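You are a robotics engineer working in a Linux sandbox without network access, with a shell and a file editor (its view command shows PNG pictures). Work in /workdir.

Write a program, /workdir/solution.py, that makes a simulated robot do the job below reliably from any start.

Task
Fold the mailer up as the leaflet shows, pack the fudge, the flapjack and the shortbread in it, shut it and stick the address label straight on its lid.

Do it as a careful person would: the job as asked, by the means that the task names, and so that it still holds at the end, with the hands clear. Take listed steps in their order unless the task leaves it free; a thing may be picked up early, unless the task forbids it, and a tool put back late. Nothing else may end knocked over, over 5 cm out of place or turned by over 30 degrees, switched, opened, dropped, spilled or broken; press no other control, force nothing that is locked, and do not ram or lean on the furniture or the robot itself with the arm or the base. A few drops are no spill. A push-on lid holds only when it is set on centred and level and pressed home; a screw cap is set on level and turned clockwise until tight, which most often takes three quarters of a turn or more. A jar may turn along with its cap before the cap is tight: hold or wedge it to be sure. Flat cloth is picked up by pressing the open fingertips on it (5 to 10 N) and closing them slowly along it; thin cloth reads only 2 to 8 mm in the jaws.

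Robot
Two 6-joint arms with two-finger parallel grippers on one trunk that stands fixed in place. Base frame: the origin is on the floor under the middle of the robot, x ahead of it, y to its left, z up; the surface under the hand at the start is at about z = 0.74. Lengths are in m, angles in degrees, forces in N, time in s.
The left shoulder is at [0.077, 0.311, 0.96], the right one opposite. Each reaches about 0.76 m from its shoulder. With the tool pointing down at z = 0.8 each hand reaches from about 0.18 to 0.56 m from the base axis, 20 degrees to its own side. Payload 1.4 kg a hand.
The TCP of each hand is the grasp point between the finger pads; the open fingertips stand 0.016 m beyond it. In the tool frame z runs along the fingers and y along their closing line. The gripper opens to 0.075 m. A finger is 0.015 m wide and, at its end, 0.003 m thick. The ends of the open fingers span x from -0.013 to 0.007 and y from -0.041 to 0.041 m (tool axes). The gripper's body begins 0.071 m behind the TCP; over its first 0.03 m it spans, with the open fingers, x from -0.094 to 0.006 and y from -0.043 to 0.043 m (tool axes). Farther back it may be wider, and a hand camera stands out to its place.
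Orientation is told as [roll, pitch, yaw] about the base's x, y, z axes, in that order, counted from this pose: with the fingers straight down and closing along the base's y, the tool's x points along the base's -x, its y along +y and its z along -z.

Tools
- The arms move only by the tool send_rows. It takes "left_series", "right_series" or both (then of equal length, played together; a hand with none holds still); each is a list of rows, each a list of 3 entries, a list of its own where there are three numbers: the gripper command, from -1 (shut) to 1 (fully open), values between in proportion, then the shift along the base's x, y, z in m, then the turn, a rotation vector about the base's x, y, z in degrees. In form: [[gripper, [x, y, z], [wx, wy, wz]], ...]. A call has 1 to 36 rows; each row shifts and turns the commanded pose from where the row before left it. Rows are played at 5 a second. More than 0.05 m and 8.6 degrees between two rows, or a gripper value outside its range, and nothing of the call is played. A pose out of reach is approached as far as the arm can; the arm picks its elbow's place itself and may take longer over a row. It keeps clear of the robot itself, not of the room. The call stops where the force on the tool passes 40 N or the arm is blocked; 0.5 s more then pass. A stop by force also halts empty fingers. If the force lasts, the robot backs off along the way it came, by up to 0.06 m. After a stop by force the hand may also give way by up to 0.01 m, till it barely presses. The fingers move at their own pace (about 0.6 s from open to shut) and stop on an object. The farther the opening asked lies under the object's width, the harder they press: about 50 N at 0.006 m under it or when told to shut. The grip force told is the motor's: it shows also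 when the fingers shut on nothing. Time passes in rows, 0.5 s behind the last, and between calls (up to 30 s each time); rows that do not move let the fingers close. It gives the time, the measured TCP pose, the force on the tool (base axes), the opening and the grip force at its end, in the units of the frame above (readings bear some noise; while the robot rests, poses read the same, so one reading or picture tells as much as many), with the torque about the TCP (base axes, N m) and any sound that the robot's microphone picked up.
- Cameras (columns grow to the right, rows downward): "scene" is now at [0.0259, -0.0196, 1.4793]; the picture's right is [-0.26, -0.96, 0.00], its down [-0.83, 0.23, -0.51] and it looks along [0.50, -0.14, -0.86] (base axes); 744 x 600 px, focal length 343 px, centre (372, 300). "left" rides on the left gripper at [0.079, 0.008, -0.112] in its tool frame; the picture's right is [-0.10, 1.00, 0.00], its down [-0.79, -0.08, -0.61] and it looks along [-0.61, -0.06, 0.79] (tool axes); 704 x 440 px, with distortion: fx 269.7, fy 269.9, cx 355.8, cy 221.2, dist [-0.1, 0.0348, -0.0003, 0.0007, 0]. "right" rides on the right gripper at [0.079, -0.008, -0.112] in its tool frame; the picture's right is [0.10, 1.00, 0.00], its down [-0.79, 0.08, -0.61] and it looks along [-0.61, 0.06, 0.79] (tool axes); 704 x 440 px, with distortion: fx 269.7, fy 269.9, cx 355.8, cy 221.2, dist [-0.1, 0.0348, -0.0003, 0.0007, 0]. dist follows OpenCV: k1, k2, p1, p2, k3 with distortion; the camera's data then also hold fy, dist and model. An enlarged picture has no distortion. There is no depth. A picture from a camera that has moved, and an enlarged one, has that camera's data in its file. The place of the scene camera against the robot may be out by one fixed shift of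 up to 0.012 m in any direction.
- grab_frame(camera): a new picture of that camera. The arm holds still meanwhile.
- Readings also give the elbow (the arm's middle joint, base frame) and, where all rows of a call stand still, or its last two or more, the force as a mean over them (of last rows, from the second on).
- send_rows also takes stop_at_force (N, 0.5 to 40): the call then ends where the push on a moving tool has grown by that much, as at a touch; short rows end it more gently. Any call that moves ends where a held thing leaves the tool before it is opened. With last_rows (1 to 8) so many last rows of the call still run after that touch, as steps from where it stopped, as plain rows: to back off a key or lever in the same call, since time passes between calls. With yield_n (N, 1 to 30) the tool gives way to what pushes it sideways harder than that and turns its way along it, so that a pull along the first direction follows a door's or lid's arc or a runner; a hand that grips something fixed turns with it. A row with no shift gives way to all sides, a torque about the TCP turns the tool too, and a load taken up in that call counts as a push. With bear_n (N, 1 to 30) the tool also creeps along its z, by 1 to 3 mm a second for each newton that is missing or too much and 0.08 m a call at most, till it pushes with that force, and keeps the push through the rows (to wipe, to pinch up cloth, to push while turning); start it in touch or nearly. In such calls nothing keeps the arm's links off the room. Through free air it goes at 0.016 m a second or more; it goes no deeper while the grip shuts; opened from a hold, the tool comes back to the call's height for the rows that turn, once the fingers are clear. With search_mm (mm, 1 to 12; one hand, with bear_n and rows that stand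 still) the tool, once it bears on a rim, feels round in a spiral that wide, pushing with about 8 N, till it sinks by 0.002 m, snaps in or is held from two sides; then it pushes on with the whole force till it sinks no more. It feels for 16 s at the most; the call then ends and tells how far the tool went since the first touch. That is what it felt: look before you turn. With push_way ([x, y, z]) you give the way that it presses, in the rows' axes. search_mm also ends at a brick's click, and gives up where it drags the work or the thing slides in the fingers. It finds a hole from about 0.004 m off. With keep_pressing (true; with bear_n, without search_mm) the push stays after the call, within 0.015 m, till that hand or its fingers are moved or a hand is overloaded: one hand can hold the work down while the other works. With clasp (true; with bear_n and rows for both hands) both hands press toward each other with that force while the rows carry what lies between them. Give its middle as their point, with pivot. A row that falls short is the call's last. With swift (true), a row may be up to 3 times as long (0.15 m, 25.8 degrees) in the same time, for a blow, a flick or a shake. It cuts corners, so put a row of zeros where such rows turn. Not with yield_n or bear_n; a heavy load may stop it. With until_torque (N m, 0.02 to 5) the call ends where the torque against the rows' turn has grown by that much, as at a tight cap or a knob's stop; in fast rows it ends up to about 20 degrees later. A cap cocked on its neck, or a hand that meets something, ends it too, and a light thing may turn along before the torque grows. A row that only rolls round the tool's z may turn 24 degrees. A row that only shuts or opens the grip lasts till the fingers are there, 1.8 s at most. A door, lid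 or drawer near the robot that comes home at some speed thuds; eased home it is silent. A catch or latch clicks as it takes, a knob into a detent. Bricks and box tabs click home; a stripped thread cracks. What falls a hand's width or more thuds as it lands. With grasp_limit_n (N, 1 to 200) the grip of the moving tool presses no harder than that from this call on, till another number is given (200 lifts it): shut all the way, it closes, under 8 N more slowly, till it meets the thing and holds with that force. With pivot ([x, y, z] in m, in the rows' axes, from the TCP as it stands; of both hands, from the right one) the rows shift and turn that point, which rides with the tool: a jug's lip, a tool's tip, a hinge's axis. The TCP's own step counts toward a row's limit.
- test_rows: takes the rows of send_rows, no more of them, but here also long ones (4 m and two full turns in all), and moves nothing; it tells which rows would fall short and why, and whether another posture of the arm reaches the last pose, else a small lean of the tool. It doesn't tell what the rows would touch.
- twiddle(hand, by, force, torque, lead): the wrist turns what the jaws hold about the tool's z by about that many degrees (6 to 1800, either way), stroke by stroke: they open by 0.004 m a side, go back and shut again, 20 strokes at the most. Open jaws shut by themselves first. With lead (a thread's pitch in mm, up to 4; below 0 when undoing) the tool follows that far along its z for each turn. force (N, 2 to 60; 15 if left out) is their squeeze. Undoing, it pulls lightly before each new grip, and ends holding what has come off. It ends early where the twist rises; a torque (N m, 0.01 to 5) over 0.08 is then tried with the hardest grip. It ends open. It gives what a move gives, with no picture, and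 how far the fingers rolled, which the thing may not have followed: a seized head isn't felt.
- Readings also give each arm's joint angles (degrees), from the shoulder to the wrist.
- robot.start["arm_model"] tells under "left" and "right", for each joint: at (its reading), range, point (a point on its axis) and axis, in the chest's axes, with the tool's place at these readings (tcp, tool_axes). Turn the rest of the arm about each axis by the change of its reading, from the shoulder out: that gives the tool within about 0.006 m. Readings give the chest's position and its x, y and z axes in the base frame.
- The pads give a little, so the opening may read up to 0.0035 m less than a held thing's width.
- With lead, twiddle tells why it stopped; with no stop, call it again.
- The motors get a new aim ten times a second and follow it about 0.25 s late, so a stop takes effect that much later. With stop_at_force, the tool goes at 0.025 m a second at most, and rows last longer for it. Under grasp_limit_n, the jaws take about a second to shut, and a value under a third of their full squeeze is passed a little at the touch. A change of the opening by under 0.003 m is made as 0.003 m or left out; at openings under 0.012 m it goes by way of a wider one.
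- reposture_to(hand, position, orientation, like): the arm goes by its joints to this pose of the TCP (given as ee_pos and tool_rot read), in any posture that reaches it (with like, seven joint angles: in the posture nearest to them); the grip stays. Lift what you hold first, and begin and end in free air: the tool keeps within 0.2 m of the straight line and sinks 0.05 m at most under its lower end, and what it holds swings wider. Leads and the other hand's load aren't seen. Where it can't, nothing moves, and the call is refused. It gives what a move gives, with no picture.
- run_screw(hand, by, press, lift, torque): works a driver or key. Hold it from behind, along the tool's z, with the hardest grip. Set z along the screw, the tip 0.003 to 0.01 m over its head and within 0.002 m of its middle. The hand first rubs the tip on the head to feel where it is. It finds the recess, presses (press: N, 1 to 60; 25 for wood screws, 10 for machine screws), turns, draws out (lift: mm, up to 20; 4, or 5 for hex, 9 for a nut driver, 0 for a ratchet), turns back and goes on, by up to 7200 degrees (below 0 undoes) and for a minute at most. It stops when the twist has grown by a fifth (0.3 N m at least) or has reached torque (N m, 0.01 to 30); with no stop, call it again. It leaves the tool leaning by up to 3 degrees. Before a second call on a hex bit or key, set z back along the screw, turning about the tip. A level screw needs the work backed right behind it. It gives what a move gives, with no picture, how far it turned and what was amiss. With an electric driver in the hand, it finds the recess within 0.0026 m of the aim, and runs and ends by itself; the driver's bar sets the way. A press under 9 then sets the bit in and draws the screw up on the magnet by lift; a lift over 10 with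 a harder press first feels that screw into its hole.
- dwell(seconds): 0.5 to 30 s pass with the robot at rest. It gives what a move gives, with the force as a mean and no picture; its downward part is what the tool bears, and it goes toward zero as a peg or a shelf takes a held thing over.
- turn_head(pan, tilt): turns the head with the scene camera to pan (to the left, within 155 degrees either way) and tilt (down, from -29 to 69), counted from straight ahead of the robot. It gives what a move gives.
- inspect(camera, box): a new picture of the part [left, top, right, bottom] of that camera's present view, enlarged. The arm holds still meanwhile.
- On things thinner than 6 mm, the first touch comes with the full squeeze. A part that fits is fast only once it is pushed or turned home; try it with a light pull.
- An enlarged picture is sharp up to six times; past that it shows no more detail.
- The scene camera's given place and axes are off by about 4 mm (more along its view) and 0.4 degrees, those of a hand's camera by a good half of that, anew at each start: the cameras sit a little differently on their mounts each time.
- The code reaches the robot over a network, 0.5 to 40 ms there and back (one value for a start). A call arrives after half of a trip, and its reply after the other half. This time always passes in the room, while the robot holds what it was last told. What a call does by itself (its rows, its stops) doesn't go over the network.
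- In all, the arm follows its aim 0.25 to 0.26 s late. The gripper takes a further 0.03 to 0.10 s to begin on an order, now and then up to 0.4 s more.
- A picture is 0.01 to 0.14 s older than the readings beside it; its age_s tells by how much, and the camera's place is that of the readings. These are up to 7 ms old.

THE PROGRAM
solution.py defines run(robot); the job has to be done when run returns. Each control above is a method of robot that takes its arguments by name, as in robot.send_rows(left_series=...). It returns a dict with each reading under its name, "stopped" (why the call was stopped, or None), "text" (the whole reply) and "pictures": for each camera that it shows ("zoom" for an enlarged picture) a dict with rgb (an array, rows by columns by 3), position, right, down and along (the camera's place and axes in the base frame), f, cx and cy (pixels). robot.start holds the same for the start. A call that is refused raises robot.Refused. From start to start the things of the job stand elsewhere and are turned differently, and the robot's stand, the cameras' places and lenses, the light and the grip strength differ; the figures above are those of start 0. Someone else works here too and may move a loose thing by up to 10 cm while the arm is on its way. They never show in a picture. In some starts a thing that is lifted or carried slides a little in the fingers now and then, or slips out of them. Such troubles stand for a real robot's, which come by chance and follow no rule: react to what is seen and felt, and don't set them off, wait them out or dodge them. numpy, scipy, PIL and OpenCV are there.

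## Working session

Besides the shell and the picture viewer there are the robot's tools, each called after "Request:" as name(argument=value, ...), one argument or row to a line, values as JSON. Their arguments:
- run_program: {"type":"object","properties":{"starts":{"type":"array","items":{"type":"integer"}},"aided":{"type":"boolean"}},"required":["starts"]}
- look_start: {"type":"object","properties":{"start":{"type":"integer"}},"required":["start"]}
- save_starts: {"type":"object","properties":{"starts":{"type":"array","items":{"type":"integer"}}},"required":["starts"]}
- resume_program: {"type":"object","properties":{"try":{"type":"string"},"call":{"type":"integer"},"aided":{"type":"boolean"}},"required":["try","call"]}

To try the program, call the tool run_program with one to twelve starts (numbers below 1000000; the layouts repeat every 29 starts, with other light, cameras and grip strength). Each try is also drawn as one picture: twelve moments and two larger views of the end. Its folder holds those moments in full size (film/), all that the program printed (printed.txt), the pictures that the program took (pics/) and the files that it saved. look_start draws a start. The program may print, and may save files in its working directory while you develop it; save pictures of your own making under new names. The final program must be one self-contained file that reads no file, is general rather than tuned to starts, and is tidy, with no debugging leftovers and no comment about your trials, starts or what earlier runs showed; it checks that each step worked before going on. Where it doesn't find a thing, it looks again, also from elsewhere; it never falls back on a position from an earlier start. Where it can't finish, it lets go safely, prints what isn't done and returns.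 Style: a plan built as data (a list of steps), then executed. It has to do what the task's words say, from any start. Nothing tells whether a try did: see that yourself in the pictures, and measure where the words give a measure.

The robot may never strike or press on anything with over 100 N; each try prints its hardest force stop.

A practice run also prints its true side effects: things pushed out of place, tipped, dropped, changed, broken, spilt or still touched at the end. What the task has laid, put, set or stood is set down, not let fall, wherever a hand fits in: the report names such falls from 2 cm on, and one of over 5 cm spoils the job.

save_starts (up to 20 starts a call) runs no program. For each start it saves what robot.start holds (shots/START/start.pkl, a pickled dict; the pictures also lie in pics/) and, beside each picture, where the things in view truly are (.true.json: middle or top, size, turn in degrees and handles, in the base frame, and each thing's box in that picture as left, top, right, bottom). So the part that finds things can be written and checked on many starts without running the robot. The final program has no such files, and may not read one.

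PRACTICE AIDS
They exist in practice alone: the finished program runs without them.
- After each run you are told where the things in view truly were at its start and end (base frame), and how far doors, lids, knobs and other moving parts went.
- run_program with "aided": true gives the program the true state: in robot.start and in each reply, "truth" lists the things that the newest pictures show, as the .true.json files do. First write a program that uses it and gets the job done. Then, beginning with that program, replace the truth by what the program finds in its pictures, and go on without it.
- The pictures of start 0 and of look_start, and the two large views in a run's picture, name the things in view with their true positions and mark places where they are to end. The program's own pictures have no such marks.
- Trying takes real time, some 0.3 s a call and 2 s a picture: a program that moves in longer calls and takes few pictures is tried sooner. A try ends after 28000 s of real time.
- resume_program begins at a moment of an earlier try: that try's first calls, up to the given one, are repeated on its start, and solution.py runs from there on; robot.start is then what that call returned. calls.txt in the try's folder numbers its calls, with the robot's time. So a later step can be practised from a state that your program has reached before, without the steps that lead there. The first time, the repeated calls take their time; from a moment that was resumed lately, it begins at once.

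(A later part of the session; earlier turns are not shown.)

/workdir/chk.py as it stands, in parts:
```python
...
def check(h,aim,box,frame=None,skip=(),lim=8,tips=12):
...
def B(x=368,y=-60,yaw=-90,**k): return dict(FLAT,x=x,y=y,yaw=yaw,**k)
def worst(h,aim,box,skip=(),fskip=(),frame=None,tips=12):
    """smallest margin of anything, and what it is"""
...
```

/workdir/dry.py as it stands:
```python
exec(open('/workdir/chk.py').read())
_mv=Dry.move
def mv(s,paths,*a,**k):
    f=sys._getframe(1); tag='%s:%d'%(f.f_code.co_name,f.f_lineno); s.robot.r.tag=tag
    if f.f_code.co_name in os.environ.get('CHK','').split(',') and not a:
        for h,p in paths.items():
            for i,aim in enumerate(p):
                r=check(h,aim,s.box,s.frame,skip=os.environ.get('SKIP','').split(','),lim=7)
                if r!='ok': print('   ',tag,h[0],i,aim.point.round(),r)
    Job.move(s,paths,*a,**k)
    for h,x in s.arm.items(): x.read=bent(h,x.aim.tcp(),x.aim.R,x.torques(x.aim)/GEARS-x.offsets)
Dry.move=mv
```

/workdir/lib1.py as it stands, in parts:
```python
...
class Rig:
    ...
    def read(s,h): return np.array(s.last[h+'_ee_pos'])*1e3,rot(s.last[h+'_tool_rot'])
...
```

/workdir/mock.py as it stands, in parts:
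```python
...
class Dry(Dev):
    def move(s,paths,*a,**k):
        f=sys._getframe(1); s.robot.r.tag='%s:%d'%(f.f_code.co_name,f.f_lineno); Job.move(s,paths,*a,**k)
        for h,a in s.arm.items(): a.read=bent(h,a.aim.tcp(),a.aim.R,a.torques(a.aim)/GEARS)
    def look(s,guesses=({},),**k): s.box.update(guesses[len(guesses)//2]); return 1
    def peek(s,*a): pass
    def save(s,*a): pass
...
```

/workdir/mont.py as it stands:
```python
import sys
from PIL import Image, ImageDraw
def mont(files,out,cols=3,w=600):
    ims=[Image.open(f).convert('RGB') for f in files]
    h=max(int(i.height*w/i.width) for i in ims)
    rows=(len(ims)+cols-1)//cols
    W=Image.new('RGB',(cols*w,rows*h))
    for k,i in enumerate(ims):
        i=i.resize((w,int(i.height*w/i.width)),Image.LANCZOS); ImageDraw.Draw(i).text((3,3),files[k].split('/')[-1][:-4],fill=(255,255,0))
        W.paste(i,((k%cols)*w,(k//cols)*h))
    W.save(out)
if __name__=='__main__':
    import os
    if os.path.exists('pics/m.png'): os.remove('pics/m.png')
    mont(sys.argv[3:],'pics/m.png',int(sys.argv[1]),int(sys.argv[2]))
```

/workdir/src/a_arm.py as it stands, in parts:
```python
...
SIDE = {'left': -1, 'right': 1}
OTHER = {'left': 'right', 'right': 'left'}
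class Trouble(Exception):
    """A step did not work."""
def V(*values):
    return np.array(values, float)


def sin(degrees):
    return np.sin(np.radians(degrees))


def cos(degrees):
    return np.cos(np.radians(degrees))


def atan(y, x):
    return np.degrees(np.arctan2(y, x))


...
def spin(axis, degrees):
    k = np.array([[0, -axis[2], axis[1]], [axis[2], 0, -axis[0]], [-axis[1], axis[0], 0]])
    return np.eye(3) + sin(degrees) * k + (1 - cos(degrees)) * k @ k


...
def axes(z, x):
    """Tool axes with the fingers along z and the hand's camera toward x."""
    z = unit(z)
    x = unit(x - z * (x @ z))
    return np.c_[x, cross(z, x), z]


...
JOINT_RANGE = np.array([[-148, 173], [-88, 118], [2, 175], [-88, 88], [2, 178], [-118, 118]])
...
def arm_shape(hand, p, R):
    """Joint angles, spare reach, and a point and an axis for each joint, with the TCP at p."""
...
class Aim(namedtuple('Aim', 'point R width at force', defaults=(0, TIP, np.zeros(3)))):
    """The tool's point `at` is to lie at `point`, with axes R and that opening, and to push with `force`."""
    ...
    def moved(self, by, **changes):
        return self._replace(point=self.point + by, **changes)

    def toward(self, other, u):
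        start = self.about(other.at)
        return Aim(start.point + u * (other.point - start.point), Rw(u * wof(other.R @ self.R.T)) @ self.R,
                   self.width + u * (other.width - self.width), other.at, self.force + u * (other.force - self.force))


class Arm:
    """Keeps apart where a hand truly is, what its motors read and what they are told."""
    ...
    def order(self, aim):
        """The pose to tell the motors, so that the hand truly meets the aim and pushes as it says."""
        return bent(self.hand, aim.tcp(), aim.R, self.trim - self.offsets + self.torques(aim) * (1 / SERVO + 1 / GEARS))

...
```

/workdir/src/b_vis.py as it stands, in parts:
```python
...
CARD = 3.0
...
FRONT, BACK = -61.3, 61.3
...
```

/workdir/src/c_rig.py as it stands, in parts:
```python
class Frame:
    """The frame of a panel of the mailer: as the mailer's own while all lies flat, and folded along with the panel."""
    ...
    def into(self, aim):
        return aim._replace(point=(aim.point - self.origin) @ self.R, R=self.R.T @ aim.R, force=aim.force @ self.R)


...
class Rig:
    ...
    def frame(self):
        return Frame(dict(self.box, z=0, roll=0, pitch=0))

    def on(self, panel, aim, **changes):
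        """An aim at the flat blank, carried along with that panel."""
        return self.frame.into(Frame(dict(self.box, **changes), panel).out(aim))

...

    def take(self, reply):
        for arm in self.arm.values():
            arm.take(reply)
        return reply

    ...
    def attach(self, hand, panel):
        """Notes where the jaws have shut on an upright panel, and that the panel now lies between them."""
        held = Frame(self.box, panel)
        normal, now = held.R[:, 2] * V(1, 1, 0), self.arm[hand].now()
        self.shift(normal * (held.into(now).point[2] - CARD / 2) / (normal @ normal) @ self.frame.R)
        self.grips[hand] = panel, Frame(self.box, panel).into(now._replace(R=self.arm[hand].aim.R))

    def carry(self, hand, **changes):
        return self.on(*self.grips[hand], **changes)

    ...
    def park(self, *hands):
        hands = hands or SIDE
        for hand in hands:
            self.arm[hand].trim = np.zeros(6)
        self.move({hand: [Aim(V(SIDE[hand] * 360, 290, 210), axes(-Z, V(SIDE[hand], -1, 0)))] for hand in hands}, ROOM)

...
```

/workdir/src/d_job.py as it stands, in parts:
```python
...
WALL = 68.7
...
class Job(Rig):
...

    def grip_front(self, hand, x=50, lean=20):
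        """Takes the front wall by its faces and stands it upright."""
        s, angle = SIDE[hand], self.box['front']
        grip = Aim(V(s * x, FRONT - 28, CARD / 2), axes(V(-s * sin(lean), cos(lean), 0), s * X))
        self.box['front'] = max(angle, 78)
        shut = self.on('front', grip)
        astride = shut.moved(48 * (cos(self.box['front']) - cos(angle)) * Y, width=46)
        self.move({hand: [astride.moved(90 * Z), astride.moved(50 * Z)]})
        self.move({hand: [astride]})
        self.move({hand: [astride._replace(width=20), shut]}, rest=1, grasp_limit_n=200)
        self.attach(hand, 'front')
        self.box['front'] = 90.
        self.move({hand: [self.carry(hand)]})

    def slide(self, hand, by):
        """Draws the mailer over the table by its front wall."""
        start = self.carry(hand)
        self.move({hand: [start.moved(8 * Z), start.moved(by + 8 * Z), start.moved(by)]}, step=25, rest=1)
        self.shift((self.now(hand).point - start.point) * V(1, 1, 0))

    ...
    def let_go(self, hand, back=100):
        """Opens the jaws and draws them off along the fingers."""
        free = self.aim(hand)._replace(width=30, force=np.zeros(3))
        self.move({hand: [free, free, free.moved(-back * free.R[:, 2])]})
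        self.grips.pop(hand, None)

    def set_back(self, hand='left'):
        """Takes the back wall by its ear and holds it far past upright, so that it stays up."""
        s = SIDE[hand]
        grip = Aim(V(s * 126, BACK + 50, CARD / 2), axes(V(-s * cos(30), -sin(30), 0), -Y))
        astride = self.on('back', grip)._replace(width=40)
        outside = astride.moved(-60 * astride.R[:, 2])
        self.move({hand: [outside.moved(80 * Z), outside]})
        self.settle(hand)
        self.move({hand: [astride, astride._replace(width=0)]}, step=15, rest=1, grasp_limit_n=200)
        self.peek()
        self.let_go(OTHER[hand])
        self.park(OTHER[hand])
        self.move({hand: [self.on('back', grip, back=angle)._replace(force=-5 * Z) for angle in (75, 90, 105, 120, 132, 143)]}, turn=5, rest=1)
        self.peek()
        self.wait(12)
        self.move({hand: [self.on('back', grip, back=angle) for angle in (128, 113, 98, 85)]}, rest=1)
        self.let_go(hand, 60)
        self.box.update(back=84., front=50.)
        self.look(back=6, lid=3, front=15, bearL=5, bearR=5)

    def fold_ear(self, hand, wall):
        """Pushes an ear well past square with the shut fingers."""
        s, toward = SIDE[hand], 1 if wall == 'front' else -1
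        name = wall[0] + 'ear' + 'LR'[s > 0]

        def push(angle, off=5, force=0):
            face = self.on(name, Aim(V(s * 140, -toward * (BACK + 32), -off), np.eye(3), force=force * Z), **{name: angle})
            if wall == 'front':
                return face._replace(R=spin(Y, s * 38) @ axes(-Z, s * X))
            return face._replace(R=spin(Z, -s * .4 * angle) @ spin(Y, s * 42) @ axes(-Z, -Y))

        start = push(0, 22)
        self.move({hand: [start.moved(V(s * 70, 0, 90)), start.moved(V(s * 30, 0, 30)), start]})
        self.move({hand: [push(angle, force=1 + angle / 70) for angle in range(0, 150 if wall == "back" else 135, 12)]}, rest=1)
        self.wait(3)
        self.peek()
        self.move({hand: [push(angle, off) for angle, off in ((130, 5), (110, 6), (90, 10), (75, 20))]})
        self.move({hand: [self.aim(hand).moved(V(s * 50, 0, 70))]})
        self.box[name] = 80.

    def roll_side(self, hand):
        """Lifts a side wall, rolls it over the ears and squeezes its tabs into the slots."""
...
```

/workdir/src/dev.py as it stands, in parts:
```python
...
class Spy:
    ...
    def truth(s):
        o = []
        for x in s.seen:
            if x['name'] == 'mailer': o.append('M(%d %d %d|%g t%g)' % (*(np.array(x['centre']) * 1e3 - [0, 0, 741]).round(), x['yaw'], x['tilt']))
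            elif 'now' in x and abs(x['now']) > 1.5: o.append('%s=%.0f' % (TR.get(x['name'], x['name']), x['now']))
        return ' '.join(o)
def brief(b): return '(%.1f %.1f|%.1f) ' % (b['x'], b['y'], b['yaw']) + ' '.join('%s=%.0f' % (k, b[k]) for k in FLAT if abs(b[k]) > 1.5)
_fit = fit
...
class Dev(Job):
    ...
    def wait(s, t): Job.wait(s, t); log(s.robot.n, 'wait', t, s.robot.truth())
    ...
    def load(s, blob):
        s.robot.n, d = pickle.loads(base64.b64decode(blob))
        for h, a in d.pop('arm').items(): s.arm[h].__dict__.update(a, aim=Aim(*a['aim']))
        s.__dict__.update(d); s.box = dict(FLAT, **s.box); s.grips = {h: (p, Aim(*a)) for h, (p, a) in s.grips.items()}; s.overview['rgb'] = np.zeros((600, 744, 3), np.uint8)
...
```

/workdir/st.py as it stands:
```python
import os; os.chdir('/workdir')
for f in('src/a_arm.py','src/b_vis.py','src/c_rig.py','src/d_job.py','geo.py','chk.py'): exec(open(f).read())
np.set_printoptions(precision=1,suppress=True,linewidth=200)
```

Request:
resume_program(
  try="032_start11",
  call=68,
  aided=true,
)

```text
start 11: the program ran to its end; ended at 176 s after 33 calls; force stops 0; side effects: none; picture: runs/034_start11/film.png
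truly, at the start (base frame, m): mailer middle [0.342, -0.106, 0.741], turned -85.0 degrees; fudge middle [0.335, 0.254, 0.756], turned -86.0 degrees; mailer inside top [0.346, -0.106, 0.743], turned -85.0 degrees; flapjack middle [0.422, 0.264, 0.756], turned -83.0 degrees; shortbread middle [0.508, 0.275, 0.756], turned -80.0 degrees; address label middle [0.362, -0.491, 0.815], turned -59.0 degrees; orange t-shirt middle [0.321, 0.461, 0.751], its own corners (two of the hem, then the upper outer ends) [[0.44, 0.485, 0.753], [0.438, 0.42, 0.749], [0.352, 0.391, 0.749], [0.353, 0.534, 0.751]], the middle of its top edge [0.446, 0.464, 0.748], 27% lying open; mailer front wall middle [0.246, -0.114, 0.741], turned to 0.0 degrees (shut 90.0, open 0.0); mailer right front ear middle [0.257, -0.236, 0.741], turned to -0.0 degrees (shut 90.0, open 0.0); mailer right outer wall middle [0.352, -0.239, 0.741], turned to 0.0 degrees (shut 90.0, open 0.0); mailer right wall top middle [0.355, -0.277, 0.741], turned to 0.0 degrees (shut 90.0, open 0.0); mailer back wall middle [0.438, -0.099, 0.741], turned to -0.0 degrees (shut 90.0, open 0.0); mailer right back ear middle [0.446, -0.221, 0.741], turned to 0.0 degrees (shut 90.0, open 0.0); mailer right inner wall middle [0.358, -0.314, 0.741], turned to 0.0 degrees (shut 90.0, open 0.0); mailer left front ear middle [0.237, 0.008, 0.741], turned to -0.0 degrees (shut 90.0, open 0.0); mailer left outer wall middle [0.331, 0.026, 0.741], turned to 0.0 degrees (shut 90.0, open 0.0)
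truly, at the end (base frame, m): mailer middle [0.376, -0.181, 0.742], turned -58.0 degrees; fudge middle [0.335, 0.254, 0.756], turned -86.0 degrees; mailer inside top [0.379, -0.179, 0.743], turned -58.0 degrees; flapjack middle [0.422, 0.264, 0.756], turned -83.0 degrees; shortbread middle [0.508, 0.275, 0.756], turned -80.0 degrees; address label middle [0.362, -0.491, 0.815], turned -59.0 degrees; mailer front wall middle [0.299, -0.23, 0.759], turned to 31.2 degrees (shut 90.0, open 0.0); mailer left front ear middle [0.234, -0.126, 0.759], turned to -0.0 degrees (shut 90.0, open 0.0); mailer back wall middle [0.438, -0.141, 0.774], turned to 69.0 degrees (shut 90.0, open 0.0); mailer right front ear middle [0.366, -0.332, 0.759], turned to 0.0 degrees (shut 90.0, open 0.0); mailer left outer wall middle [0.304, -0.069, 0.742], turned to 0.2 degrees (shut 90.0, open 0.0); mailer lid middle [0.467, -0.123, 0.862], turned to -0.1 degrees (shut 90.0, open 0.0); mailer right outer wall middle [0.447, -0.293, 0.742], turned to -0.0 degrees (shut 90.0, open 0.0); mailer left back ear middle [0.372, -0.038, 0.773], turned to 0.8 degrees (shut 90.0, open 0.0); home bakes board middle [0.422, 0.264, 0.744], turned -83.0 degrees; mailer left inner wall middle [0.264, -0.005, 0.742], turned to 0.1 degrees (shut 90.0, open 0.0)
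truly, parts that move: mailer front wall turns from 90 (shut) to 0 (open) degrees: 0 at the start, -37.9 to 88.5 on the way, 31.2 at the end; mailer right front ear turns from 90 (shut) to 0 (open) degrees: -0 at the start, -0 to -0 on the way, 0 at the end; mailer right outer wall turns from 90 (shut) to 0 (open) degrees: 0 at the start, -2.4 to 0.4 on the way, -0 at the end; mailer right wall top turns from 90 (shut) to 0 (open) degrees: 0 at the start, 0 to 0.1 on the way, 0.1 at the end; mailer back wall turns from 90 (shut) to 0 (open) degrees: -0 at the start, -0.1 to 138.2 on the way, 69 at the end; mailer right back ear turns from 90 (shut) to 0 (open) degrees: 0 at the start, -1.1 to 0.3 on the way, -1.1 at the end; mailer right inner wall turns from 90 (shut) to 0 (open) degrees: 0 at the start, 0 to 0.1 on the way, 0.1 at the end; mailer left front ear turns from 90 (shut) to 0 (open) degrees: -0 at the start, -0 to -0 on the way, -0 at the end
Trouble('the arm was stopped: out of reach')
```

```bash
cd /workdir && ./lg
```

```text
/workdir/runs/034_start11
69 106s set_back:741 l [-1.   3.6  3.8][0.  0.2 0.3] F[ 1 -6  2] w40.3/0 M(379 -101 2|-85 t1) front=88
70 107s settle:510 l [ 0.  -0.4 -1.5][-0.1  0.3  0.1] F[-1  1  1] w40.3/0 M(379 -101 2|-85 t1) front=88
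71 108s settle:510 l [-0.2 -1.  -0.2][ 0.1  0.  -0.2] F[-1 -3  1] w40.3/0 M(379 -101 2|-85 t1) front=88
72 110s set_back:743 l [ 0.1 -2.4 -2.2][ 0.  -0.2 -0.1] F[0 2 0] w2.1/53 M(379 -101 2|-85 t1) front=88 back=66
73   zoom M(379 -101 2|-85 t1) front=88 back=66
74 112s let_go:732 r [-0.1 -0.4 -3. ][-0.4 -0.4  0.1] F[-3  0 -4] w30.2/0 M(381 -103 2|-84 t1) back=65 front=43
76 119s set_back:747 l [-1.4  0.6  7.4][-1.9 -1.2  0.2] F[-1  0  5] w2.3/53 M(379 -99 4|-85 t2) back=138 front=42
77   zoom M(379 -99 4|-85 t2) back=138 front=42
78 wait 12 M(379 -99 4|-84 t2) bearL=-2 back=138 front=42
79 134s set_back:750 l [-0.2 -3.6  0.6][-1.4  0.4 -0.5] F[-1 -2  0] w2.1/53 M(375 -102 2|-84 t1) back=84 front=42
80 136s let_go:732 l [-0.3 -2.9 -3. ][-2.1  0.2 -0.8] F[ 2  0 -5] w29.9/0 M(375 -102 1|-84 t0) back=79
81   zoom M(375 -102 1|-84 t0) back=79
   fit (367.0 -106.8|-84.7) front=41 back=80 fearR=-3 bearL=-2 q0.62 
== saved back2 at call 81 136s
82 139s grip_front:689 r [1.6 2.4 1.5][ 0.5 -0.2 -0.2] F[1 0 2] w46.0/0 M(375 -102 1|-84 t0) front=42
83 140s grip_front:690 r [0.9 2.8 2.1][ 0.4 -0.3 -0.2] F[ 0 -1  6] w46.0/0 M(384 -94 4|-81 t3) front=20
84 141s grip_front:691 r [0.7 0.9 0.2][ 0.  -0.3 -0.1] F[ 0 -6  3] w0.0/41 M(409 -71 0|-71 t0) front=20 back=76
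85 142s grip_front:694 r [0.7 0.8 1.4][ 0.1 -0.  -0.4] F[-1 -6  1] w0.0/41 M(411 -70 0|-70 t0) front=22 back=76
86 146s fold_ear:767 l [3.5 1.6 7.1][-0.2 -2.1  0.3] F[0 1 2] w0.0/41 M(388 -104 1|-74 t0) front=30 back=61
87 149s fold_ear:768 l [ 2.6 11.1 12.7][ 1.9 -2.8  1.3] F[0 0 5] w0.0/41 M(377 -182 0|-62 t0) front=31 back=70
88 wait 3 M(377 -182 0|-62 t0) front=31 back=70
89   zoom M(377 -182 0|-62 t0) front=31 back=70
90 155s fold_ear:771 l [ 0.  -2.3  1.5][-0.3 -1.5  0.4] F[-1 -2  0] w0.0/41 M(376 -181 1|-58 t0) front=31 back=69
91 156s fold_ear:772 l [ 1.  -1.  -1.9][-0.7 -1.2  0.5] F[ 3  0 -5] w0.0/41 M(376 -181 1|-58 t0) front=31 back=69
92 161s fold_ear:767 l [-1.7 -1.7  3.4][-1.6  0.1 -0.2] F[-4 -3  3] w0.0/41 M(376 -181 1|-58 t0) front=31 back=69
93 164s fold_ear:768 l [  8.6 -12.5   5.9][-3.3 -1.9 -2. ] F[-2  0  1] w0.0/41 M(376 -181 1|-58 t0) front=31 back=69
94 wait 3 M(376 -181 1|-58 t0) front=31 back=69
95   zoom M(376 -181 1|-58 t0) front=31 back=69
96 169s fold_ear:771 l [-1.6 -2.  -1.9][-2.1  0.4  0.2] F[ 3  3 -1] w0.0/40 M(376 -181 1|-58 t0) front=31 back=69
97 170s fold_ear:772 l [ 1.3 -0.3 -2.6][-2.  -0.   0.1] F[ 1  0 -2] w0.0/40 M(376 -181 1|-58 t0) front=31 back=69
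99   zoom M(376 -181 1|-58 t0) front=31 back=69
   fit (361.9 -117.9|-79.9) front=90 back=73 fearR=-3 fearL=80 bearL=80 q0.08 
== saved ears at call 99 172s
100 175s roll_side:783 r [ 0.9 -2.  -2.3][-0.4 -0.2 -0. ] F[-1  0 -2] w0.0/41 l [1.5 5.6 3.8][-0.8 -0.9  0.5] F[ 0  5 -2] w0.0/41 M(376 -181 1|-58 t0) front=31 back=69
101 176s roll_side:784 l [0. 0. 0.][0. 0. 0.] F[-1  0  2] w0.0/41 left hand out of reach, approached as far as the arm can: row 2 (row 2: the arm would meet the robot's body; short by 0.013 m and 0.0 degrees) M
EXC [('run', 865), ('main', 874), ('roll_side', 784), ('move', 831), ('move', 498)] Trouble('the arm was stopped: out of reach')
087_zoom.png 093_zoom.png 099_zoom.png 104_zoom.png 114_zoom.png 121_zoom.png 126_zoom.png 
```

```bash
cd /workdir && python3 - <<'E'
s=open('src/d_job.py').read()
a=s.index("    def grip_front"); b=s.index("    def slide")
s=s[:a]+'''    def grip_front(self, hand, x=70, lean=25):
        """Takes the front wall by its faces and stands it upright."""
        s, tilt = SIDE[hand], max(self.box['front'], 78)
        near, far = max(-WALL * sin(tilt - self.box['front']) - 13, -61), 14
        grip = Aim(V(s * x, FRONT - 28, CARD / 2), axes(V(-s * sin(lean), cos(lean), 0), s * X))
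        self.box['front'] = tilt
        shut = self.on('front', grip._replace(at=np.zeros(3)))
        astride = self.on('front', grip._replace(at=np.zeros(3)).moved(V(0, near / 4, (near + far) / 2), width=far - near))
        self.move({hand: [astride.moved(100 * Z), astride.moved(55 * Z)]})
        self.move({hand: [astride, astride.toward(shut, .3), astride.toward(shut, .6), shut]}, step=20, rest=2, grasp_limit_n=200)
        if self.arm[hand].width < 1:
            raise Trouble('the front wall is not in the jaws')
        self.attach(hand, 'front')
        self.box['front'] = 90.
        self.move({hand: [self.carry(hand)]})

'''+s[b:]
s=s.replace("self.on('front', grip._replace(at=np.zeros(3)))","self.on('front', grip)").replace("grip._replace(at=np.zeros(3)).moved","grip.moved")
a=s.index("        self.move({hand: [self.on('back', grip, back=angle)._replace(force=-5"); b=s.index("    def fold_ear")
s=s[:a]+'''        self.move({hand: [self.on('back', grip, back=angle)._replace(force=-6 * Z) for angle in (75, 90, 105, 120, 135, 149)]}, turn=5, rest=1)
        self.wait(15)
        self.move({hand: [self.on('back', grip, back=angle) for angle in (135, 120, 105, 90)]}, rest=1)
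        self.box.update(back=88., front=45.)
        self.look(back=6, lid=3, front=15, bearL=5, bearR=5)
        self.grip_front(OTHER[hand])
        self.let_go(hand, 60)
        self.look(back=6, lid=3, bearL=5, bearR=5)

'''+s[b:]
s=s.replace("""        astride = self.on('back', grip)._replace(width=40)
""","""        self.slide(OTHER[hand], (392 - .4 * max(0, self.box['y']) - self.box['x']) * Y)
        astride = self.on('back', grip)._replace(width=40)
""").replace("""rest=1, grasp_limit_n=200)
        self.peek()
        self.let_go(OTHER""","""rest=1, grasp_limit_n=200)
        self.let_go(OTHER""")
open('src/d_job.py','w').write(s)
E
cat > e.py <<'E'
def main(g):
    g.set_back(); g.save('back2')
    g.fold_ear('left','back'); g.fold_ear('left','front'); g.park('left')
    g.look(back=6); g.save('ears')
    g.roll_side('left')
E
./mk 032 back && python3 mock.py
```

```text
resume 032_start11 68
y0 None 62s
   set_back:749 {'l j4': -7}
   set_back:751 {'l j4': 1}
```

```bash
cd /workdir && cat > t5.py <<'E'
exec(open('st.py').read())
def grip(s,x,r,slant,cam,w):
    z=V(-s*cos(slant),-sin(slant),0)
    return Aim(V(s*x,BACK+r,CARD/2),axes(z,cam*Y),w)
for cam,slant,r,x in((-1,30,50,126),(-1,33,54,132),(-1,26,56,126)):
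    for x0,yaw in((390,-90),(410,-90),(430,-90),(390,-80),(390,-100)):
      out=[]
      for y0 in(-138,-100,-60,-15,90):
        w=[]
        for a,wd in((64,40),(90,3),(120,3),(149,3),(85,40)):
            b=B(x=x0,y=y0,yaw=yaw,back=a,front=50); F=Frame(b)
            aim=F.into(Frame(b,'back').out(grip(-1,x,r,slant,cam,wd)))._replace(force=-6*Z*(a>80))
            A=F.out(aim); arm=Arm('left',pickle.load(open('shots/0/start.pkl','rb'))); p,R=arm.order(A)
            j,sp,_,_=arm_shape('left',p,R); jm=np.minimum(j-JOINT_RANGE[:,0],JOINT_RANGE[:,1]-j)
            m=min(worst('left',aim,b,fskip=('bearL','wingL')),(jm.min()*1.5,'c%d'%(jm.argmin()+1))); w.append((m[0],a,m[1]))
        m=min(w); out.append('%3.0f %3d %-11s'%m)
      print(slant,r,x,x0,yaw,*out)
E
sed -i '1i import pickle' t5.py; python3 t5.py; python3 -c "
import pickle; s=pickle.load(open('/workdir/shots/0/start.pkl','rb')); print([j['range'] for j in s['arm_model']['left']['joints']] if 'joints' in s['arm_model']['left'] else s['arm_model']['left'].keys())"
```

```text
30 50 126 390 -90  -3 149 J4           -9 149 J4          -12 149 J4          -11 149 J4          -10  64 J4         
30 50 126 410 -90   3 149 J4           -2 149 J4           -4 149 J4           -2 149 J4          -27  64 J4         
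30 50 126 430 -90   5  64 reach         5 149 J4            3 149 J4            2  64 reach       -34  64 J4         
30 50 126 390 -80 -14 149 J4          -24 149 J4          -33 149 J4          -39 149 J4          -17 149 J4         
30 50 126 390 -100 -11  64 reach        -9  64 reach       -14  64 J4          -25  64 J4          -45  64 J4         
33 54 132 390 -90  -3 149 J4           -9 149 J4          -13 149 J4          -12 149 J4          -12  64 J4         
33 54 132 410 -90   4 149 J4           -2 149 J4           -5 149 J4           -3 149 J4          -35  64 J4         
33 54 132 430 -90  -1  64 reach         1  64 reach         0  64 reach       -11  64 J4          -34  64 J4         
33 54 132 390 -80 -12 149 J4          -22 149 J4          -32 149 J4          -40 149 J4          -21 149 J4         
33 54 132 390 -100 -15  64 reach       -13  64 reach       -16  64 J4          -26  64 J4          -44  64 J4         
26 56 126 390 -90  -7 149 J4          -12 149 J4          -14 149 J4          -11 149 J4          -15  64 J4         
26 56 126 410 -90  -1 149 J4           -5 149 J4           -6 149 J4           -2 149 J4          -38  64 J4         
26 56 126 430 -90   4 149 table:cam     2 149 J4            2 149 J4            3  64 reach       -37  64 J4         
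26 56 126 390 -80 -20 149 J4          -29 149 J4          -37 149 J4          -43 149 J4          -10 149 J4         
26 56 126 390 -100  -8  64 reach        -7  64 reach       -14  64 J4          -27  64 J4          -59 149 J6         
dict_keys(['at', 'range', 'point', 'axis', 'slides', 'tcp', 'tool_axes'])
```

```bash
cd /workdir && python3 -c "
import pickle; s=pickle.load(open('/workdir/shots/0/start.pkl','rb')); print(s['arm_model']['left']['range'])"
cat > t5.py <<'E'
import pickle
exec(open('st.py').read())
def grip(s,x,r,slant,cam,w):
    z=V(-s*cos(slant),-sin(slant),0)
    return Aim(V(s*x,BACK+r,CARD/2),axes(z,cam*Y),w)
arm=Arm('left',pickle.load(open('shots/0/start.pkl','rb')))
for cam,slant,r,x in((-1,30,50,126),(1,55,52,120),(1,60,50,124),(1,65,50,132)):
    for x0,yaw in((360,-90),(380,-90),(410,-90)):
      out=[]
      for y0 in(-138,-100,-60,-15,90):
        w=[]
        for a,wd in((64,40),(90,3),(120,3),(146,3),(85,40)):
            b=B(x=x0,y=y0,yaw=yaw,back=a,front=50); F=Frame(b)
            aim=F.into(Frame(b,'back').out(grip(-1,x,r,slant,cam,wd)))._replace(force=-6*Z*(a>80))
            m=worst('left',aim,b,fskip=('bearL','wingL')); w.append((m[0],a,m[1]))
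        m=min(w); out.append('%3.0f %3d %-11s'%m)
      print(cam,slant,r,x,x0,*out)
E
python3 t5.py
```

```text
[[-148.0, 173.0], [-88.0, 118.0], [0.0, 0.0], [2.0, 175.0], [-88.0, 88.0], [2.0, 178.0], [-118.0, 118.0]]
-1 30 50 126 360  -6 146 J4          -13 146 J4          -17 146 J4          -16 146 J4            4  64 J4         
-1 30 50 126 380  -0 146 J4           -5 146 J4           -8 146 J4           -6 146 J4           -5  64 J4         
-1 30 50 126 410   8 146 table:cam     5 146 J4            4 146 J4            7 146 J4          -27  64 J4         
1 55 52 120 360  -5  90 J6            4  90 J6           -1 146 J4           -4 146 J4            4 146 innerL:body
1 55 52 120 380  -3  90 J6            4 146 innerL:body   4 146 innerL:body   4 146 innerL:body   4 146 innerL:body
1 55 52 120 410   0  90 J6            4 146 innerL:body   4 146 innerL:body   4 146 innerL:body -11  64 J4         
1 60 50 124 360  -4  90 J6            4 120 J6            1 146 J4           -4 146 J4            9 146 innerL:body
1 60 50 124 380  -2  90 J6            6  90 J6            9 146 J4            5 146 J4            5  64 J4         
1 60 50 124 410  -5  64 J4           -4  64 J4            1  64 J4            0  64 J4          -14  64 J4         
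1 65 50 132 360  -4 120 J6            3 120 J6            4 146 J4           -4 146 J4            8 146 J4         
1 65 50 132 380  -2 120 J6            5 120 J6           11  64 flap:cam      5 146 J4            3  64 J4         
1 65 50 132 410 -10  64 J4          -13  64 J4          -15  64 J4           -8  64 J4          -20  64 J4         
```

```bash
cd /workdir && python3 - <<'E'
s=open('src/d_job.py').read()
s=s.replace("(392 - .4 * max(0, self.box['y'])","(410 - .5 * max(0, self.box['y'])")
s=s.replace("""        self.move({hand: [self.on('back', grip, back=angle)._replace(force=-6 * Z) for angle in (75, 90, 105, 120, 135, 149)]}, turn=5, rest=1)
""","""        fold = [self.on('back', grip, back=angle)._replace(force=-6 * Z) for angle in (75, 90, 105, 120, 135, 140, 143, 146, 149)]
        self.move({hand: [aim for aim in fold if self.reaches(hand, aim)]}, turn=5, rest=1)
""")
s=s.replace("""        self.let_go(hand, 60)
""","""        self.let_go(hand, 60)
        self.slide(OTHER[hand], (380 - self.box['x']) * Y)
""")
open('src/d_job.py','w').write(s)
s=open('src/c_rig.py').read()
s=s.replace('''    def take(self, reply):
''','''    def reaches(self, hand, aim):
        joints, spare, _, _ = arm_shape(hand, *self.arm[hand].order(self.frame.out(aim)))
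        return spare > 3 and (joints > JOINT_RANGE[:, 0] + 1).all() and (joints < JOINT_RANGE[:, 1] - 1).all()

    def take(self, reply):
''')
open('src/c_rig.py','w').write(s)
E
./mk 032 back && python3 mock.py
```

```text
resume 032_start11 68
y0 None 64s
   set_back:754 {'l j4': 2}
```

Request:
resume_program(
  try="032_start11",
  call=68,
  aided=true,
)

```text
start 11: the program ran to its end; ended at 195 s after 45 calls; force stops 0; side effects: bakes box front is still touched; bakes box left inner is still touched; picture: runs/035_start11/film.png
truly, at the start (base frame, m): mailer middle [0.342, -0.106, 0.741], turned -85.0 degrees; fudge middle [0.335, 0.254, 0.756], turned -86.0 degrees; mailer inside top [0.346, -0.106, 0.743], turned -85.0 degrees; flapjack middle [0.422, 0.264, 0.756], turned -83.0 degrees; shortbread middle [0.508, 0.275, 0.756], turned -80.0 degrees; address label middle [0.362, -0.491, 0.815], turned -59.0 degrees; orange t-shirt middle [0.321, 0.461, 0.751], its own corners (two of the hem, then the upper outer ends) [[0.44, 0.485, 0.753], [0.438, 0.42, 0.749], [0.352, 0.391, 0.749], [0.353, 0.534, 0.751]], the middle of its top edge [0.446, 0.464, 0.748], 27% lying open; mailer front wall middle [0.246, -0.114, 0.741], turned to 0.0 degrees (shut 90.0, open 0.0); mailer right front ear middle [0.257, -0.236, 0.741], turned to -0.0 degrees (shut 90.0, open 0.0); mailer right outer wall middle [0.352, -0.239, 0.741], turned to 0.0 degrees (shut 90.0, open 0.0); mailer right wall top middle [0.355, -0.277, 0.741], turned to 0.0 degrees (shut 90.0, open 0.0); mailer back wall middle [0.438, -0.099, 0.741], turned to -0.0 degrees (shut 90.0, open 0.0); mailer right back ear middle [0.446, -0.221, 0.741], turned to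 0.0 degrees (shut 90.0, open 0.0); mailer right inner wall middle [0.358, -0.314, 0.741], turned to 0.0 degrees (shut 90.0, open 0.0); mailer left front ear middle [0.237, 0.008, 0.741], turned to -0.0 degrees (shut 90.0, open 0.0); mailer left outer wall middle [0.331, 0.026, 0.741], turned to 0.0 degrees (shut 90.0, open 0.0)
truly, at the end (base frame, m): mailer middle [0.41, -0.103, 0.743], turned -86.0 degrees; fudge middle [0.335, 0.254, 0.756], turned -86.0 degrees; mailer inside top [0.414, -0.103, 0.744], turned -86.0 degrees; flapjack middle [0.422, 0.264, 0.756], turned -83.0 degrees; shortbread middle [0.508, 0.275, 0.756], turned -80.0 degrees; address label middle [0.362, -0.491, 0.815], turned -59.0 degrees; mailer left inner wall middle [0.405, -0.003, 0.829], turned to 59.6 degrees (shut 90.0, open 0.0); mailer right front ear middle [0.356, -0.23, 0.777], turned to 0.0 degrees (shut 90.0, open 0.0); mailer left wall top middle [0.403, 0.026, 0.808], turned to 25.6 degrees (shut 90.0, open 0.0); mailer front wall middle [0.348, -0.107, 0.778], turned to 86.8 degrees (shut 90.0, open 0.0); mailer left front ear middle [0.369, -0.009, 0.778], turned to 86.3 degrees (shut 90.0, open 0.0); mailer left outer wall middle [0.403, 0.01, 0.774], turned to 63.6 degrees (shut 90.0, open 0.0); mailer right outer wall middle [0.419, -0.236, 0.743], turned to 0.3 degrees (shut 90.0, open 0.0); mailer left back ear middle [0.454, -0.001, 0.783], turned to 82.3 degrees (shut 90.0, open 0.0); mailer right wall top middle [0.421, -0.274, 0.743], turned to 0.1 degrees (shut 90.0, open 0.0); mailer right back ear middle [0.494, -0.221, 0.771], turned to -1.0 degrees (shut 90.0, open 0.0)
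truly, parts that move: mailer front wall turns from 90 (shut) to 0 (open) degrees: 0 at the start, 0 to 88.9 on the way, 86.8 at the end; mailer right front ear turns from 90 (shut) to 0 (open) degrees: -0 at the start, -0 to -0 on the way, 0 at the end; mailer right outer wall turns from 90 (shut) to 0 (open) degrees: 0 at the start, 0 to 0.6 on the way, 0.3 at the end; mailer right wall top turns from 90 (shut) to 0 (open) degrees: 0 at the start, 0 to 0.1 on the way, 0.1 at the end; mailer back wall turns from 90 (shut) to 0 (open) degrees: -0 at the start, -0 to 140.2 on the way, 66.2 at the end; mailer right back ear turns from 90 (shut) to 0 (open) degrees: 0 at the start, -1.1 to 0.2 on the way, -1 at the end; mailer right inner wall turns from 90 (shut) to 0 (open) degrees: 0 at the start, 0 to 0.1 on the way, 0.1 at the end; mailer left front ear turns from 90 (shut) to 0 (open) degrees: -0 at the start, -0 to 147.6 on the way, 86.3 at the end
```

```bash
cd /workdir && ./lg
```

```text
/workdir/runs/035_start11
69 105s slide:705 r [-0.5  2.   3.4][ 0.2 -0.   0. ] F[ 0 -1  2] w2.1/53 M(420 -94 2|-85 t2) front=86 back=64
70 108s set_back:748 l [-1.1  1.1  3.6][0.3 0.5 0.1] F[-1  7  1] w40.3/0 M(420 -94 2|-85 t2) front=86
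71 109s settle:514 l [-0.2  0.6  1.4][0.1 0.1 0.1] F[ 0 -1  1] w40.3/0 M(420 -94 2|-85 t2) front=86
72 110s settle:514 l [-0.2 -1.1 -1.9][-0.1 -0.3 -0.1] F[ 1 -3  0] w40.3/0 M(420 -94 2|-85 t2) front=86
73 110s settle:514 l [ 0.3  0.  -0.5][ 0.2 -0.3 -0.1] F[ 1 -3  0] w40.3/0 M(420 -94 2|-85 t2) front=86
74 113s set_back:750 l [0.8 1.6 1.6][ 0.3 -0.5 -0.3] F[0 1 1] w2.1/53 M(420 -94 2|-85 t2) front=86 back=66
75 114s let_go:738 r [-0.4 -1.5 -1.9][-0.3 -0.2  0.2] F[-1 -3 -3] w30.2/0 M(422 -96 2|-84 t1) back=65 front=41
77 121s set_back:754 l [ 1.9  1.5 10.7][-0.2 -2.8  0.1] F[-2  2 10] w3.1/53 M(423 -97 6|-84 t3) bearL=-4 outerL=3 back=140 front=41
78 wait 15 M(425 -97 8|-83 t4) bearL=-5 outerL=4 back=140 front=39
79 140s set_back:756 l [2.2 1.  2.4][ 0.5 -0.6 -0.3] F[-1 -9  3] w2.1/53 M(419 -98 1|-85 t0) back=90 front=39
80   zoom M(419 -98 1|-85 t0) back=90 front=39
   fit (410.3 -102.6|-85.7) front=39 back=90 fearR=-3 bearR=-2 q0.62 bearL~1.7
81 143s grip_front:694 r [1.4 3.8 2.2][ 0.4 -0.1 -0.7] F[-1  3  3] w70.2/0 M(419 -98 1|-85 t0) front=39 back=90
82 145s grip_front:695 r [-4.4 13.5 17.7][3.7 0.3 1. ] F[ 0 -7 15] w2.6/53 M(436 -94 1|-84 t0) front=75
83 146s grip_front:700 r [-1.6  0.7  1.6][0.7 0.4 0.7] F[ 0 -7  0] w2.6/53 M(435 -94 1|-84 t0) front=89
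84 147s let_go:738 l [ 0.6  0.1 -4.4][-0.4  0.1  0. ] F[ 3  7 -3] w30.2/0 M(435 -94 1|-84 t0) front=89
85 149s slide:705 r [-1.  11.3  5.3][2.5 0.3 0.5] F[0 0 2] w2.6/53 M(402 -99 3|-85 t2) front=85
86   zoom M(402 -99 3|-85 t2) front=85
   fit (395.1 -104.2|-85.4) front=90 back=77 fearR=-3 bearR=-2 q0.59 bearR~2.1
== saved back2 at call 86 149s
87 153s fold_ear:776 l [-0.8 -0.4  0. ][-0.4 -0.4 -0.3] F[-3 -9  3] w0.0/40 M(402 -99 3|-85 t2) front=85
88 156s fold_ear:777 l [3.6 6.6 8.7][ 1.1 -1.5  0.1] F[-2 -2  1] w0.0/40 M(397 -100 2|-85 t2) bearL=144 back=66 front=86
89 wait 3 M(397 -100 2|-85 t2) bearL=144 back=66 front=86
90   zoom M(397 -100 2|-85 t2) bearL=144 back=66 front=86
91 162s fold_ear:780 l [ 0.9  0.2 -0.7][ 0.  -0.4  0.1] F[ 0 -1  0] w0.0/40 M(397 -100 2|-85 t2) bearL=82 front=86
92 163s fold_ear:781 l [ 1.8  0.5 -2.3][-0.3 -0.2 -0. ] F[ 4  6 -4] w0.0/40 M(397 -100 2|-85 t2) front=86 bearL=82
93 168s fold_ear:776 l [-2.1 -2.4  0. ][-0.6  0.1 -0.4] F[-5 -4  3] w0.0/40 M(397 -100 2|-85 t1) front=86 bearL=82
94 171s fold_ear:777 l [  6.2 -13.2   1.3][-2.4 -1.  -1.6] F[-3 -1  1] w0.0/40 M(402 -101 2|-86 t2) fearL=148 front=86 bearL=82 back=66
95 wait 3 M(402 -101 2|-86 t2) fearL=148 front=86 bearL=82 back=66
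96   zoom M(402 -101 2|-86 t2) fearL=148 front=86 bearL=82 back=66
97 176s fold_ear:780 l [-0.4 -2.9 -3.6][-0.7  0.4  0.2] F[ 5  5 -3] w0.0/40 M(402 -101 2|-86 t1) fearL=84 front=86 bearL=82
98 177s fold_ear:781 l [-0.2  0.1 -4.3][-0.5  0.  -0.1] F[ 0 -5 -1] w0.0/40 M(402 -101 2|-86 t1) front=86 fearL=84 bearL=82
100   zoom M(402 -101 2|-86 t1) front=86 back=66 fearL=84
   fit (394.7 -105.7|-86.7) front=90 back=65 fearR=-3 bearR=-2 fearL=80 bearL=80 q0.59 
== saved ears at call 100 180s
101 182s roll_side:792 r [-1.   5.6 -0.3][1.2 0.2 0.2] F[-1  0 -1] w2.6/53 l [-1.4  1.1  2.6][0.3 0.  0.1] F[-2  0  2] w0.0/40 M(406 -100 22|-86 t20) front=68
102 184s roll_side:793 l [-4.2  3.6 -1.4][-0.3  1.   0.8] F[-3  0  2] w0.0/40 M(406 -104 22|-87 t20) front=69 fearL=84
103   zoom M(406 -104 22|-87 t20) front=69 fearL=84
104 185s roll_side:795 l [-4.7 -0.8 -4.9][-0.5  1.4  0.4] F[-2  4 -6] w0.0/40 r [-0.4  4.9  4.8][1.2 0.2 0.2] F[1 1 3] w2.6/53 M(409 -102 2|-86 t2) innerL=8 front=87 topL=9 outerL=15 fearL=84
105 188s roll_side:796 l [ 2.5 -2.   3.6][-0.4 -1.  -0.6] F[-3  0  0] w70.2/0 M(411 -105 2|-87 t1) innerL=5 topL=9 fearL=90 front=87 outerL=90 bearL=91
106 190s roll_side:797 l [-6.1 -3.2 12.4][-1.1  0.4 -0.4] F[-5 -1  8] w67.1/0 M(412 -107 2|-86 t1) topL=40 fearL=90 innerL=60 outerL=90 front=87 bearL=96
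107   zoom M(412 -107 2|-86 t1) topL=40 fearL=90 innerL=60 outerL=90 front=87 bearL=96
108 191s roll_side:799 l [ 6.2 -0.1 30.6][ 0.4 -2.1 -0.7] F[ 0  0 12] w38.5/0 M(413 -106 2|-86 t1) topL=28 innerL=85 fearL=90 outerL=90 front=87 bearL=93 back=66
109   zoom M(413 -106 2|-86 t1) topL=28 innerL=85 fearL=90 outerL=90 front=87 bearL=93 back=66
110 193s roll_side:801 l [11.7  1.2 35.3][ 0.5 -3.1 -0.4] F[-6 -6 11] w26.8/26 M(413 -106 2|-87 t1) topL=14 fearL=90 innerL=104 outerL=90 front=87 bearL=91 back=66
111   zoom M(413 -106 2|-87 t1) topL=14 fearL=90 innerL=104 outerL=90 front=87 bearL=91 back=66
112 195s roll_side:803 l [-1.  -2.7 -3.3][-0.7  0.1 -0.1] F[ 5  3 -2] w25.5/0 M(410 -103 2|-86 t1) innerL=60 topL=26 front=87 fearL=86 outerL=64 bearL=82
113   zoom M(410 -103 2|-86 t1) innerL=60 topL=26 front=87 fearL=86 outerL=64 bearL=82
088_zoom.png 104_zoom.png 111_zoom.png 116_zoom.png 124_zoom.png 128_zoom.png 132_zoom.png 136_zoom.png 138_zoom.png 141_zoom.png 143_zoom.png 
```

```bash
cd /workdir; cat > e.py <<'E'
def main(g):
    g.fold_ear('left','back')
E
./mk 035 back2 && CHK=fold_ear SKIP=bearL python3 mock.py; python3 mont.py 2 500 runs/035_start11/pics/{111,116}_zoom.png
```

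```text
resume 035_start11 86
y0 None 10s
```

View /workdir/pics/m.png

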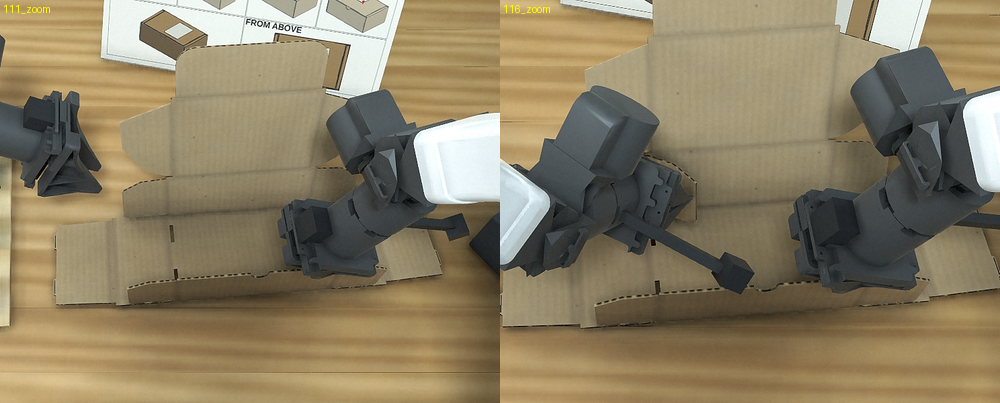

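```bash
cd /workdir && cat > t5.py <<'E'
exec(open('st.py').read())
for x0,y0 in((395,-104),(380,-40)):
  for back in(66,77,85,90):
    b=B(x=x0,y=y0,back=back,front=90); F=Frame(b); o=[]
    for x,lean in((70,25),(70,40),(50,0)):
        g=Aim(V(x, FRONT - 28, CARD / 2), axes(V(-sin(lean), cos(lean), 0), X))
        o.append(check('right',F.into(Frame(b,'front').out(g)),b,skip=('front','fearR'),lim=40))
    print(x0,y0,back,' | '.join(o))
E
python3 t5.py; cat geo.py
```

```text
395 -104 66 ok | ok | ok
395 -104 77 ok | ok | ok
395 -104 85 ok | ok | ok
395 -104 90 lid:link1 27, flap:link1 21, wingR:link1 30 | wingR:link1 29 | ok
380 -40 66 ok | ok | ok
380 -40 77 ok | ok | ok
380 -40 85 ok | ok | ok
380 -40 90 ok | ok | ok
# collision spheres for dry runs (needs a_arm loaded)
SP=np.load('/workdir/spheres.npy'); SP=np.r_[SP[6:7],SP[9:],[[0,x,y,-84,15] for x in(-82,-57,-32,-7) for y in(-26,0,26)],[[0,10,0,-125,6],[0,35,0,-122,6],[0,58,0,-120,6],[0,85,0,-116,16]]]
SP=np.r_[np.c_[SP,np.zeros(len(SP))],[[0,x,s*y,z,r,s] for s in(-1,1) for x,y,z,r in((-2,1,11,5),(-6,4,-10,8),(-16,4,-12,7),(-6,8,-35,11),(-30,8,-38,11),(-6,14,-62,12),(-30,14,-62,12),(-55,14,-62,12),(-80,14,-66,12),(-8,20,-78,12),(-80,20,-78,12))]]; LK=SP[:,0].astype(int)
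def spheres(h,p,R,w=0):
    _,_,P,A=arm_shape(h,p,R); b,sh,e,wr,c,_=P; l=A[1]; k=A[4]; u=unit(c-wr); fa=unit(wr-e)
    O=np.array([p,c,wr]); M=np.array([R,np.c_[k,l,u],np.c_[cross(fa,l),l,fa]])
    return O[LK]+np.einsum('nij,nj->ni',M[LK],SP[:,1:4]+Y*SP[:,5:6]*w/2)
def gap(PL,PR):
    a,b=spheres('left',*PL),spheres('right',*PR); return (np.linalg.norm(a[:,None]-b[None],axis=-1)-SP[:,4][:,None]-SP[:,4]).min()
def plate(h,p,R,w=0):
    a=spheres(h,p,R,w); d=np.c_[a[:,0]-154,a[:,2]-859]
    return (np.linalg.norm(np.maximum(d,0),axis=1)+np.minimum(d.max(1),0)-SP[:,4]-10)[LK<2].min()
def table(h,p,R,w=0):
    a=spheres(h,p,R,w); return (a[:,2]-740-SP[:,4])[(SP[:,3]<-30)|(LK>0)].min()
def margins(h,p,R,w=0):
    j,m,_,_=arm_shape(h,p,R); return m,np.minimum(j-JOINT_RANGE[:,0],JOINT_RANGE[:,1]-j).min(),plate(h,p,R,w),table(h,p,R,w)
```

```bash
cd /workdir && python3 - <<'E'
s=open('src/dev.py').read()
s=s.replace("""        return ' '.join(o)
def brief""","""        d = {x['name']: x for x in s.seen}
        if 'mailer back wall' not in d and 'mailer lid' in d and 'mailer' in d and abs(d['mailer lid']['now']) < 8:
            m = d['mailer']; v = (np.array(d['mailer lid']['centre']) - m['centre']) * 1e3
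            o.append('back~%.0f' % atan(v[2], v @ spin(Z, m['yaw']) @ Y - BACK))
        return ' '.join(o)
def brief""")
open('src/dev.py','w').write(s)
E
cat > e.py <<'E'
def main(g):
    self,hand,wall=g,'left','back'; s,toward,name=-1,-1,'bearL'
    def push(angle, off=5, force=0):
        face = self.on(name, Aim(V(s * 140, -toward * (BACK + 32), -off), np.eye(3), force=force * Z), **{name: angle})
        return face._replace(R=spin(Z, -s * .4 * angle) @ spin(Y, s * 42) @ axes(-Z, -Y))
    g.wait(1); g.wait(8)
    start = push(0, 22)
    self.move({hand: [start.moved(V(s * 70, 0, 90)), start.moved(V(s * 30, 0, 30)), start]})
    for a in range(0,150,18): self.move({hand:[push(a,force=1+a/70)]})
    for a,off in ((130, 5), (110, 6), (90, 10), (75, 20)): self.move({hand:[push(a,off)]})
    g.wait(3)
E
./mk 035 back2
```

```text
resume 035_start11 86
```

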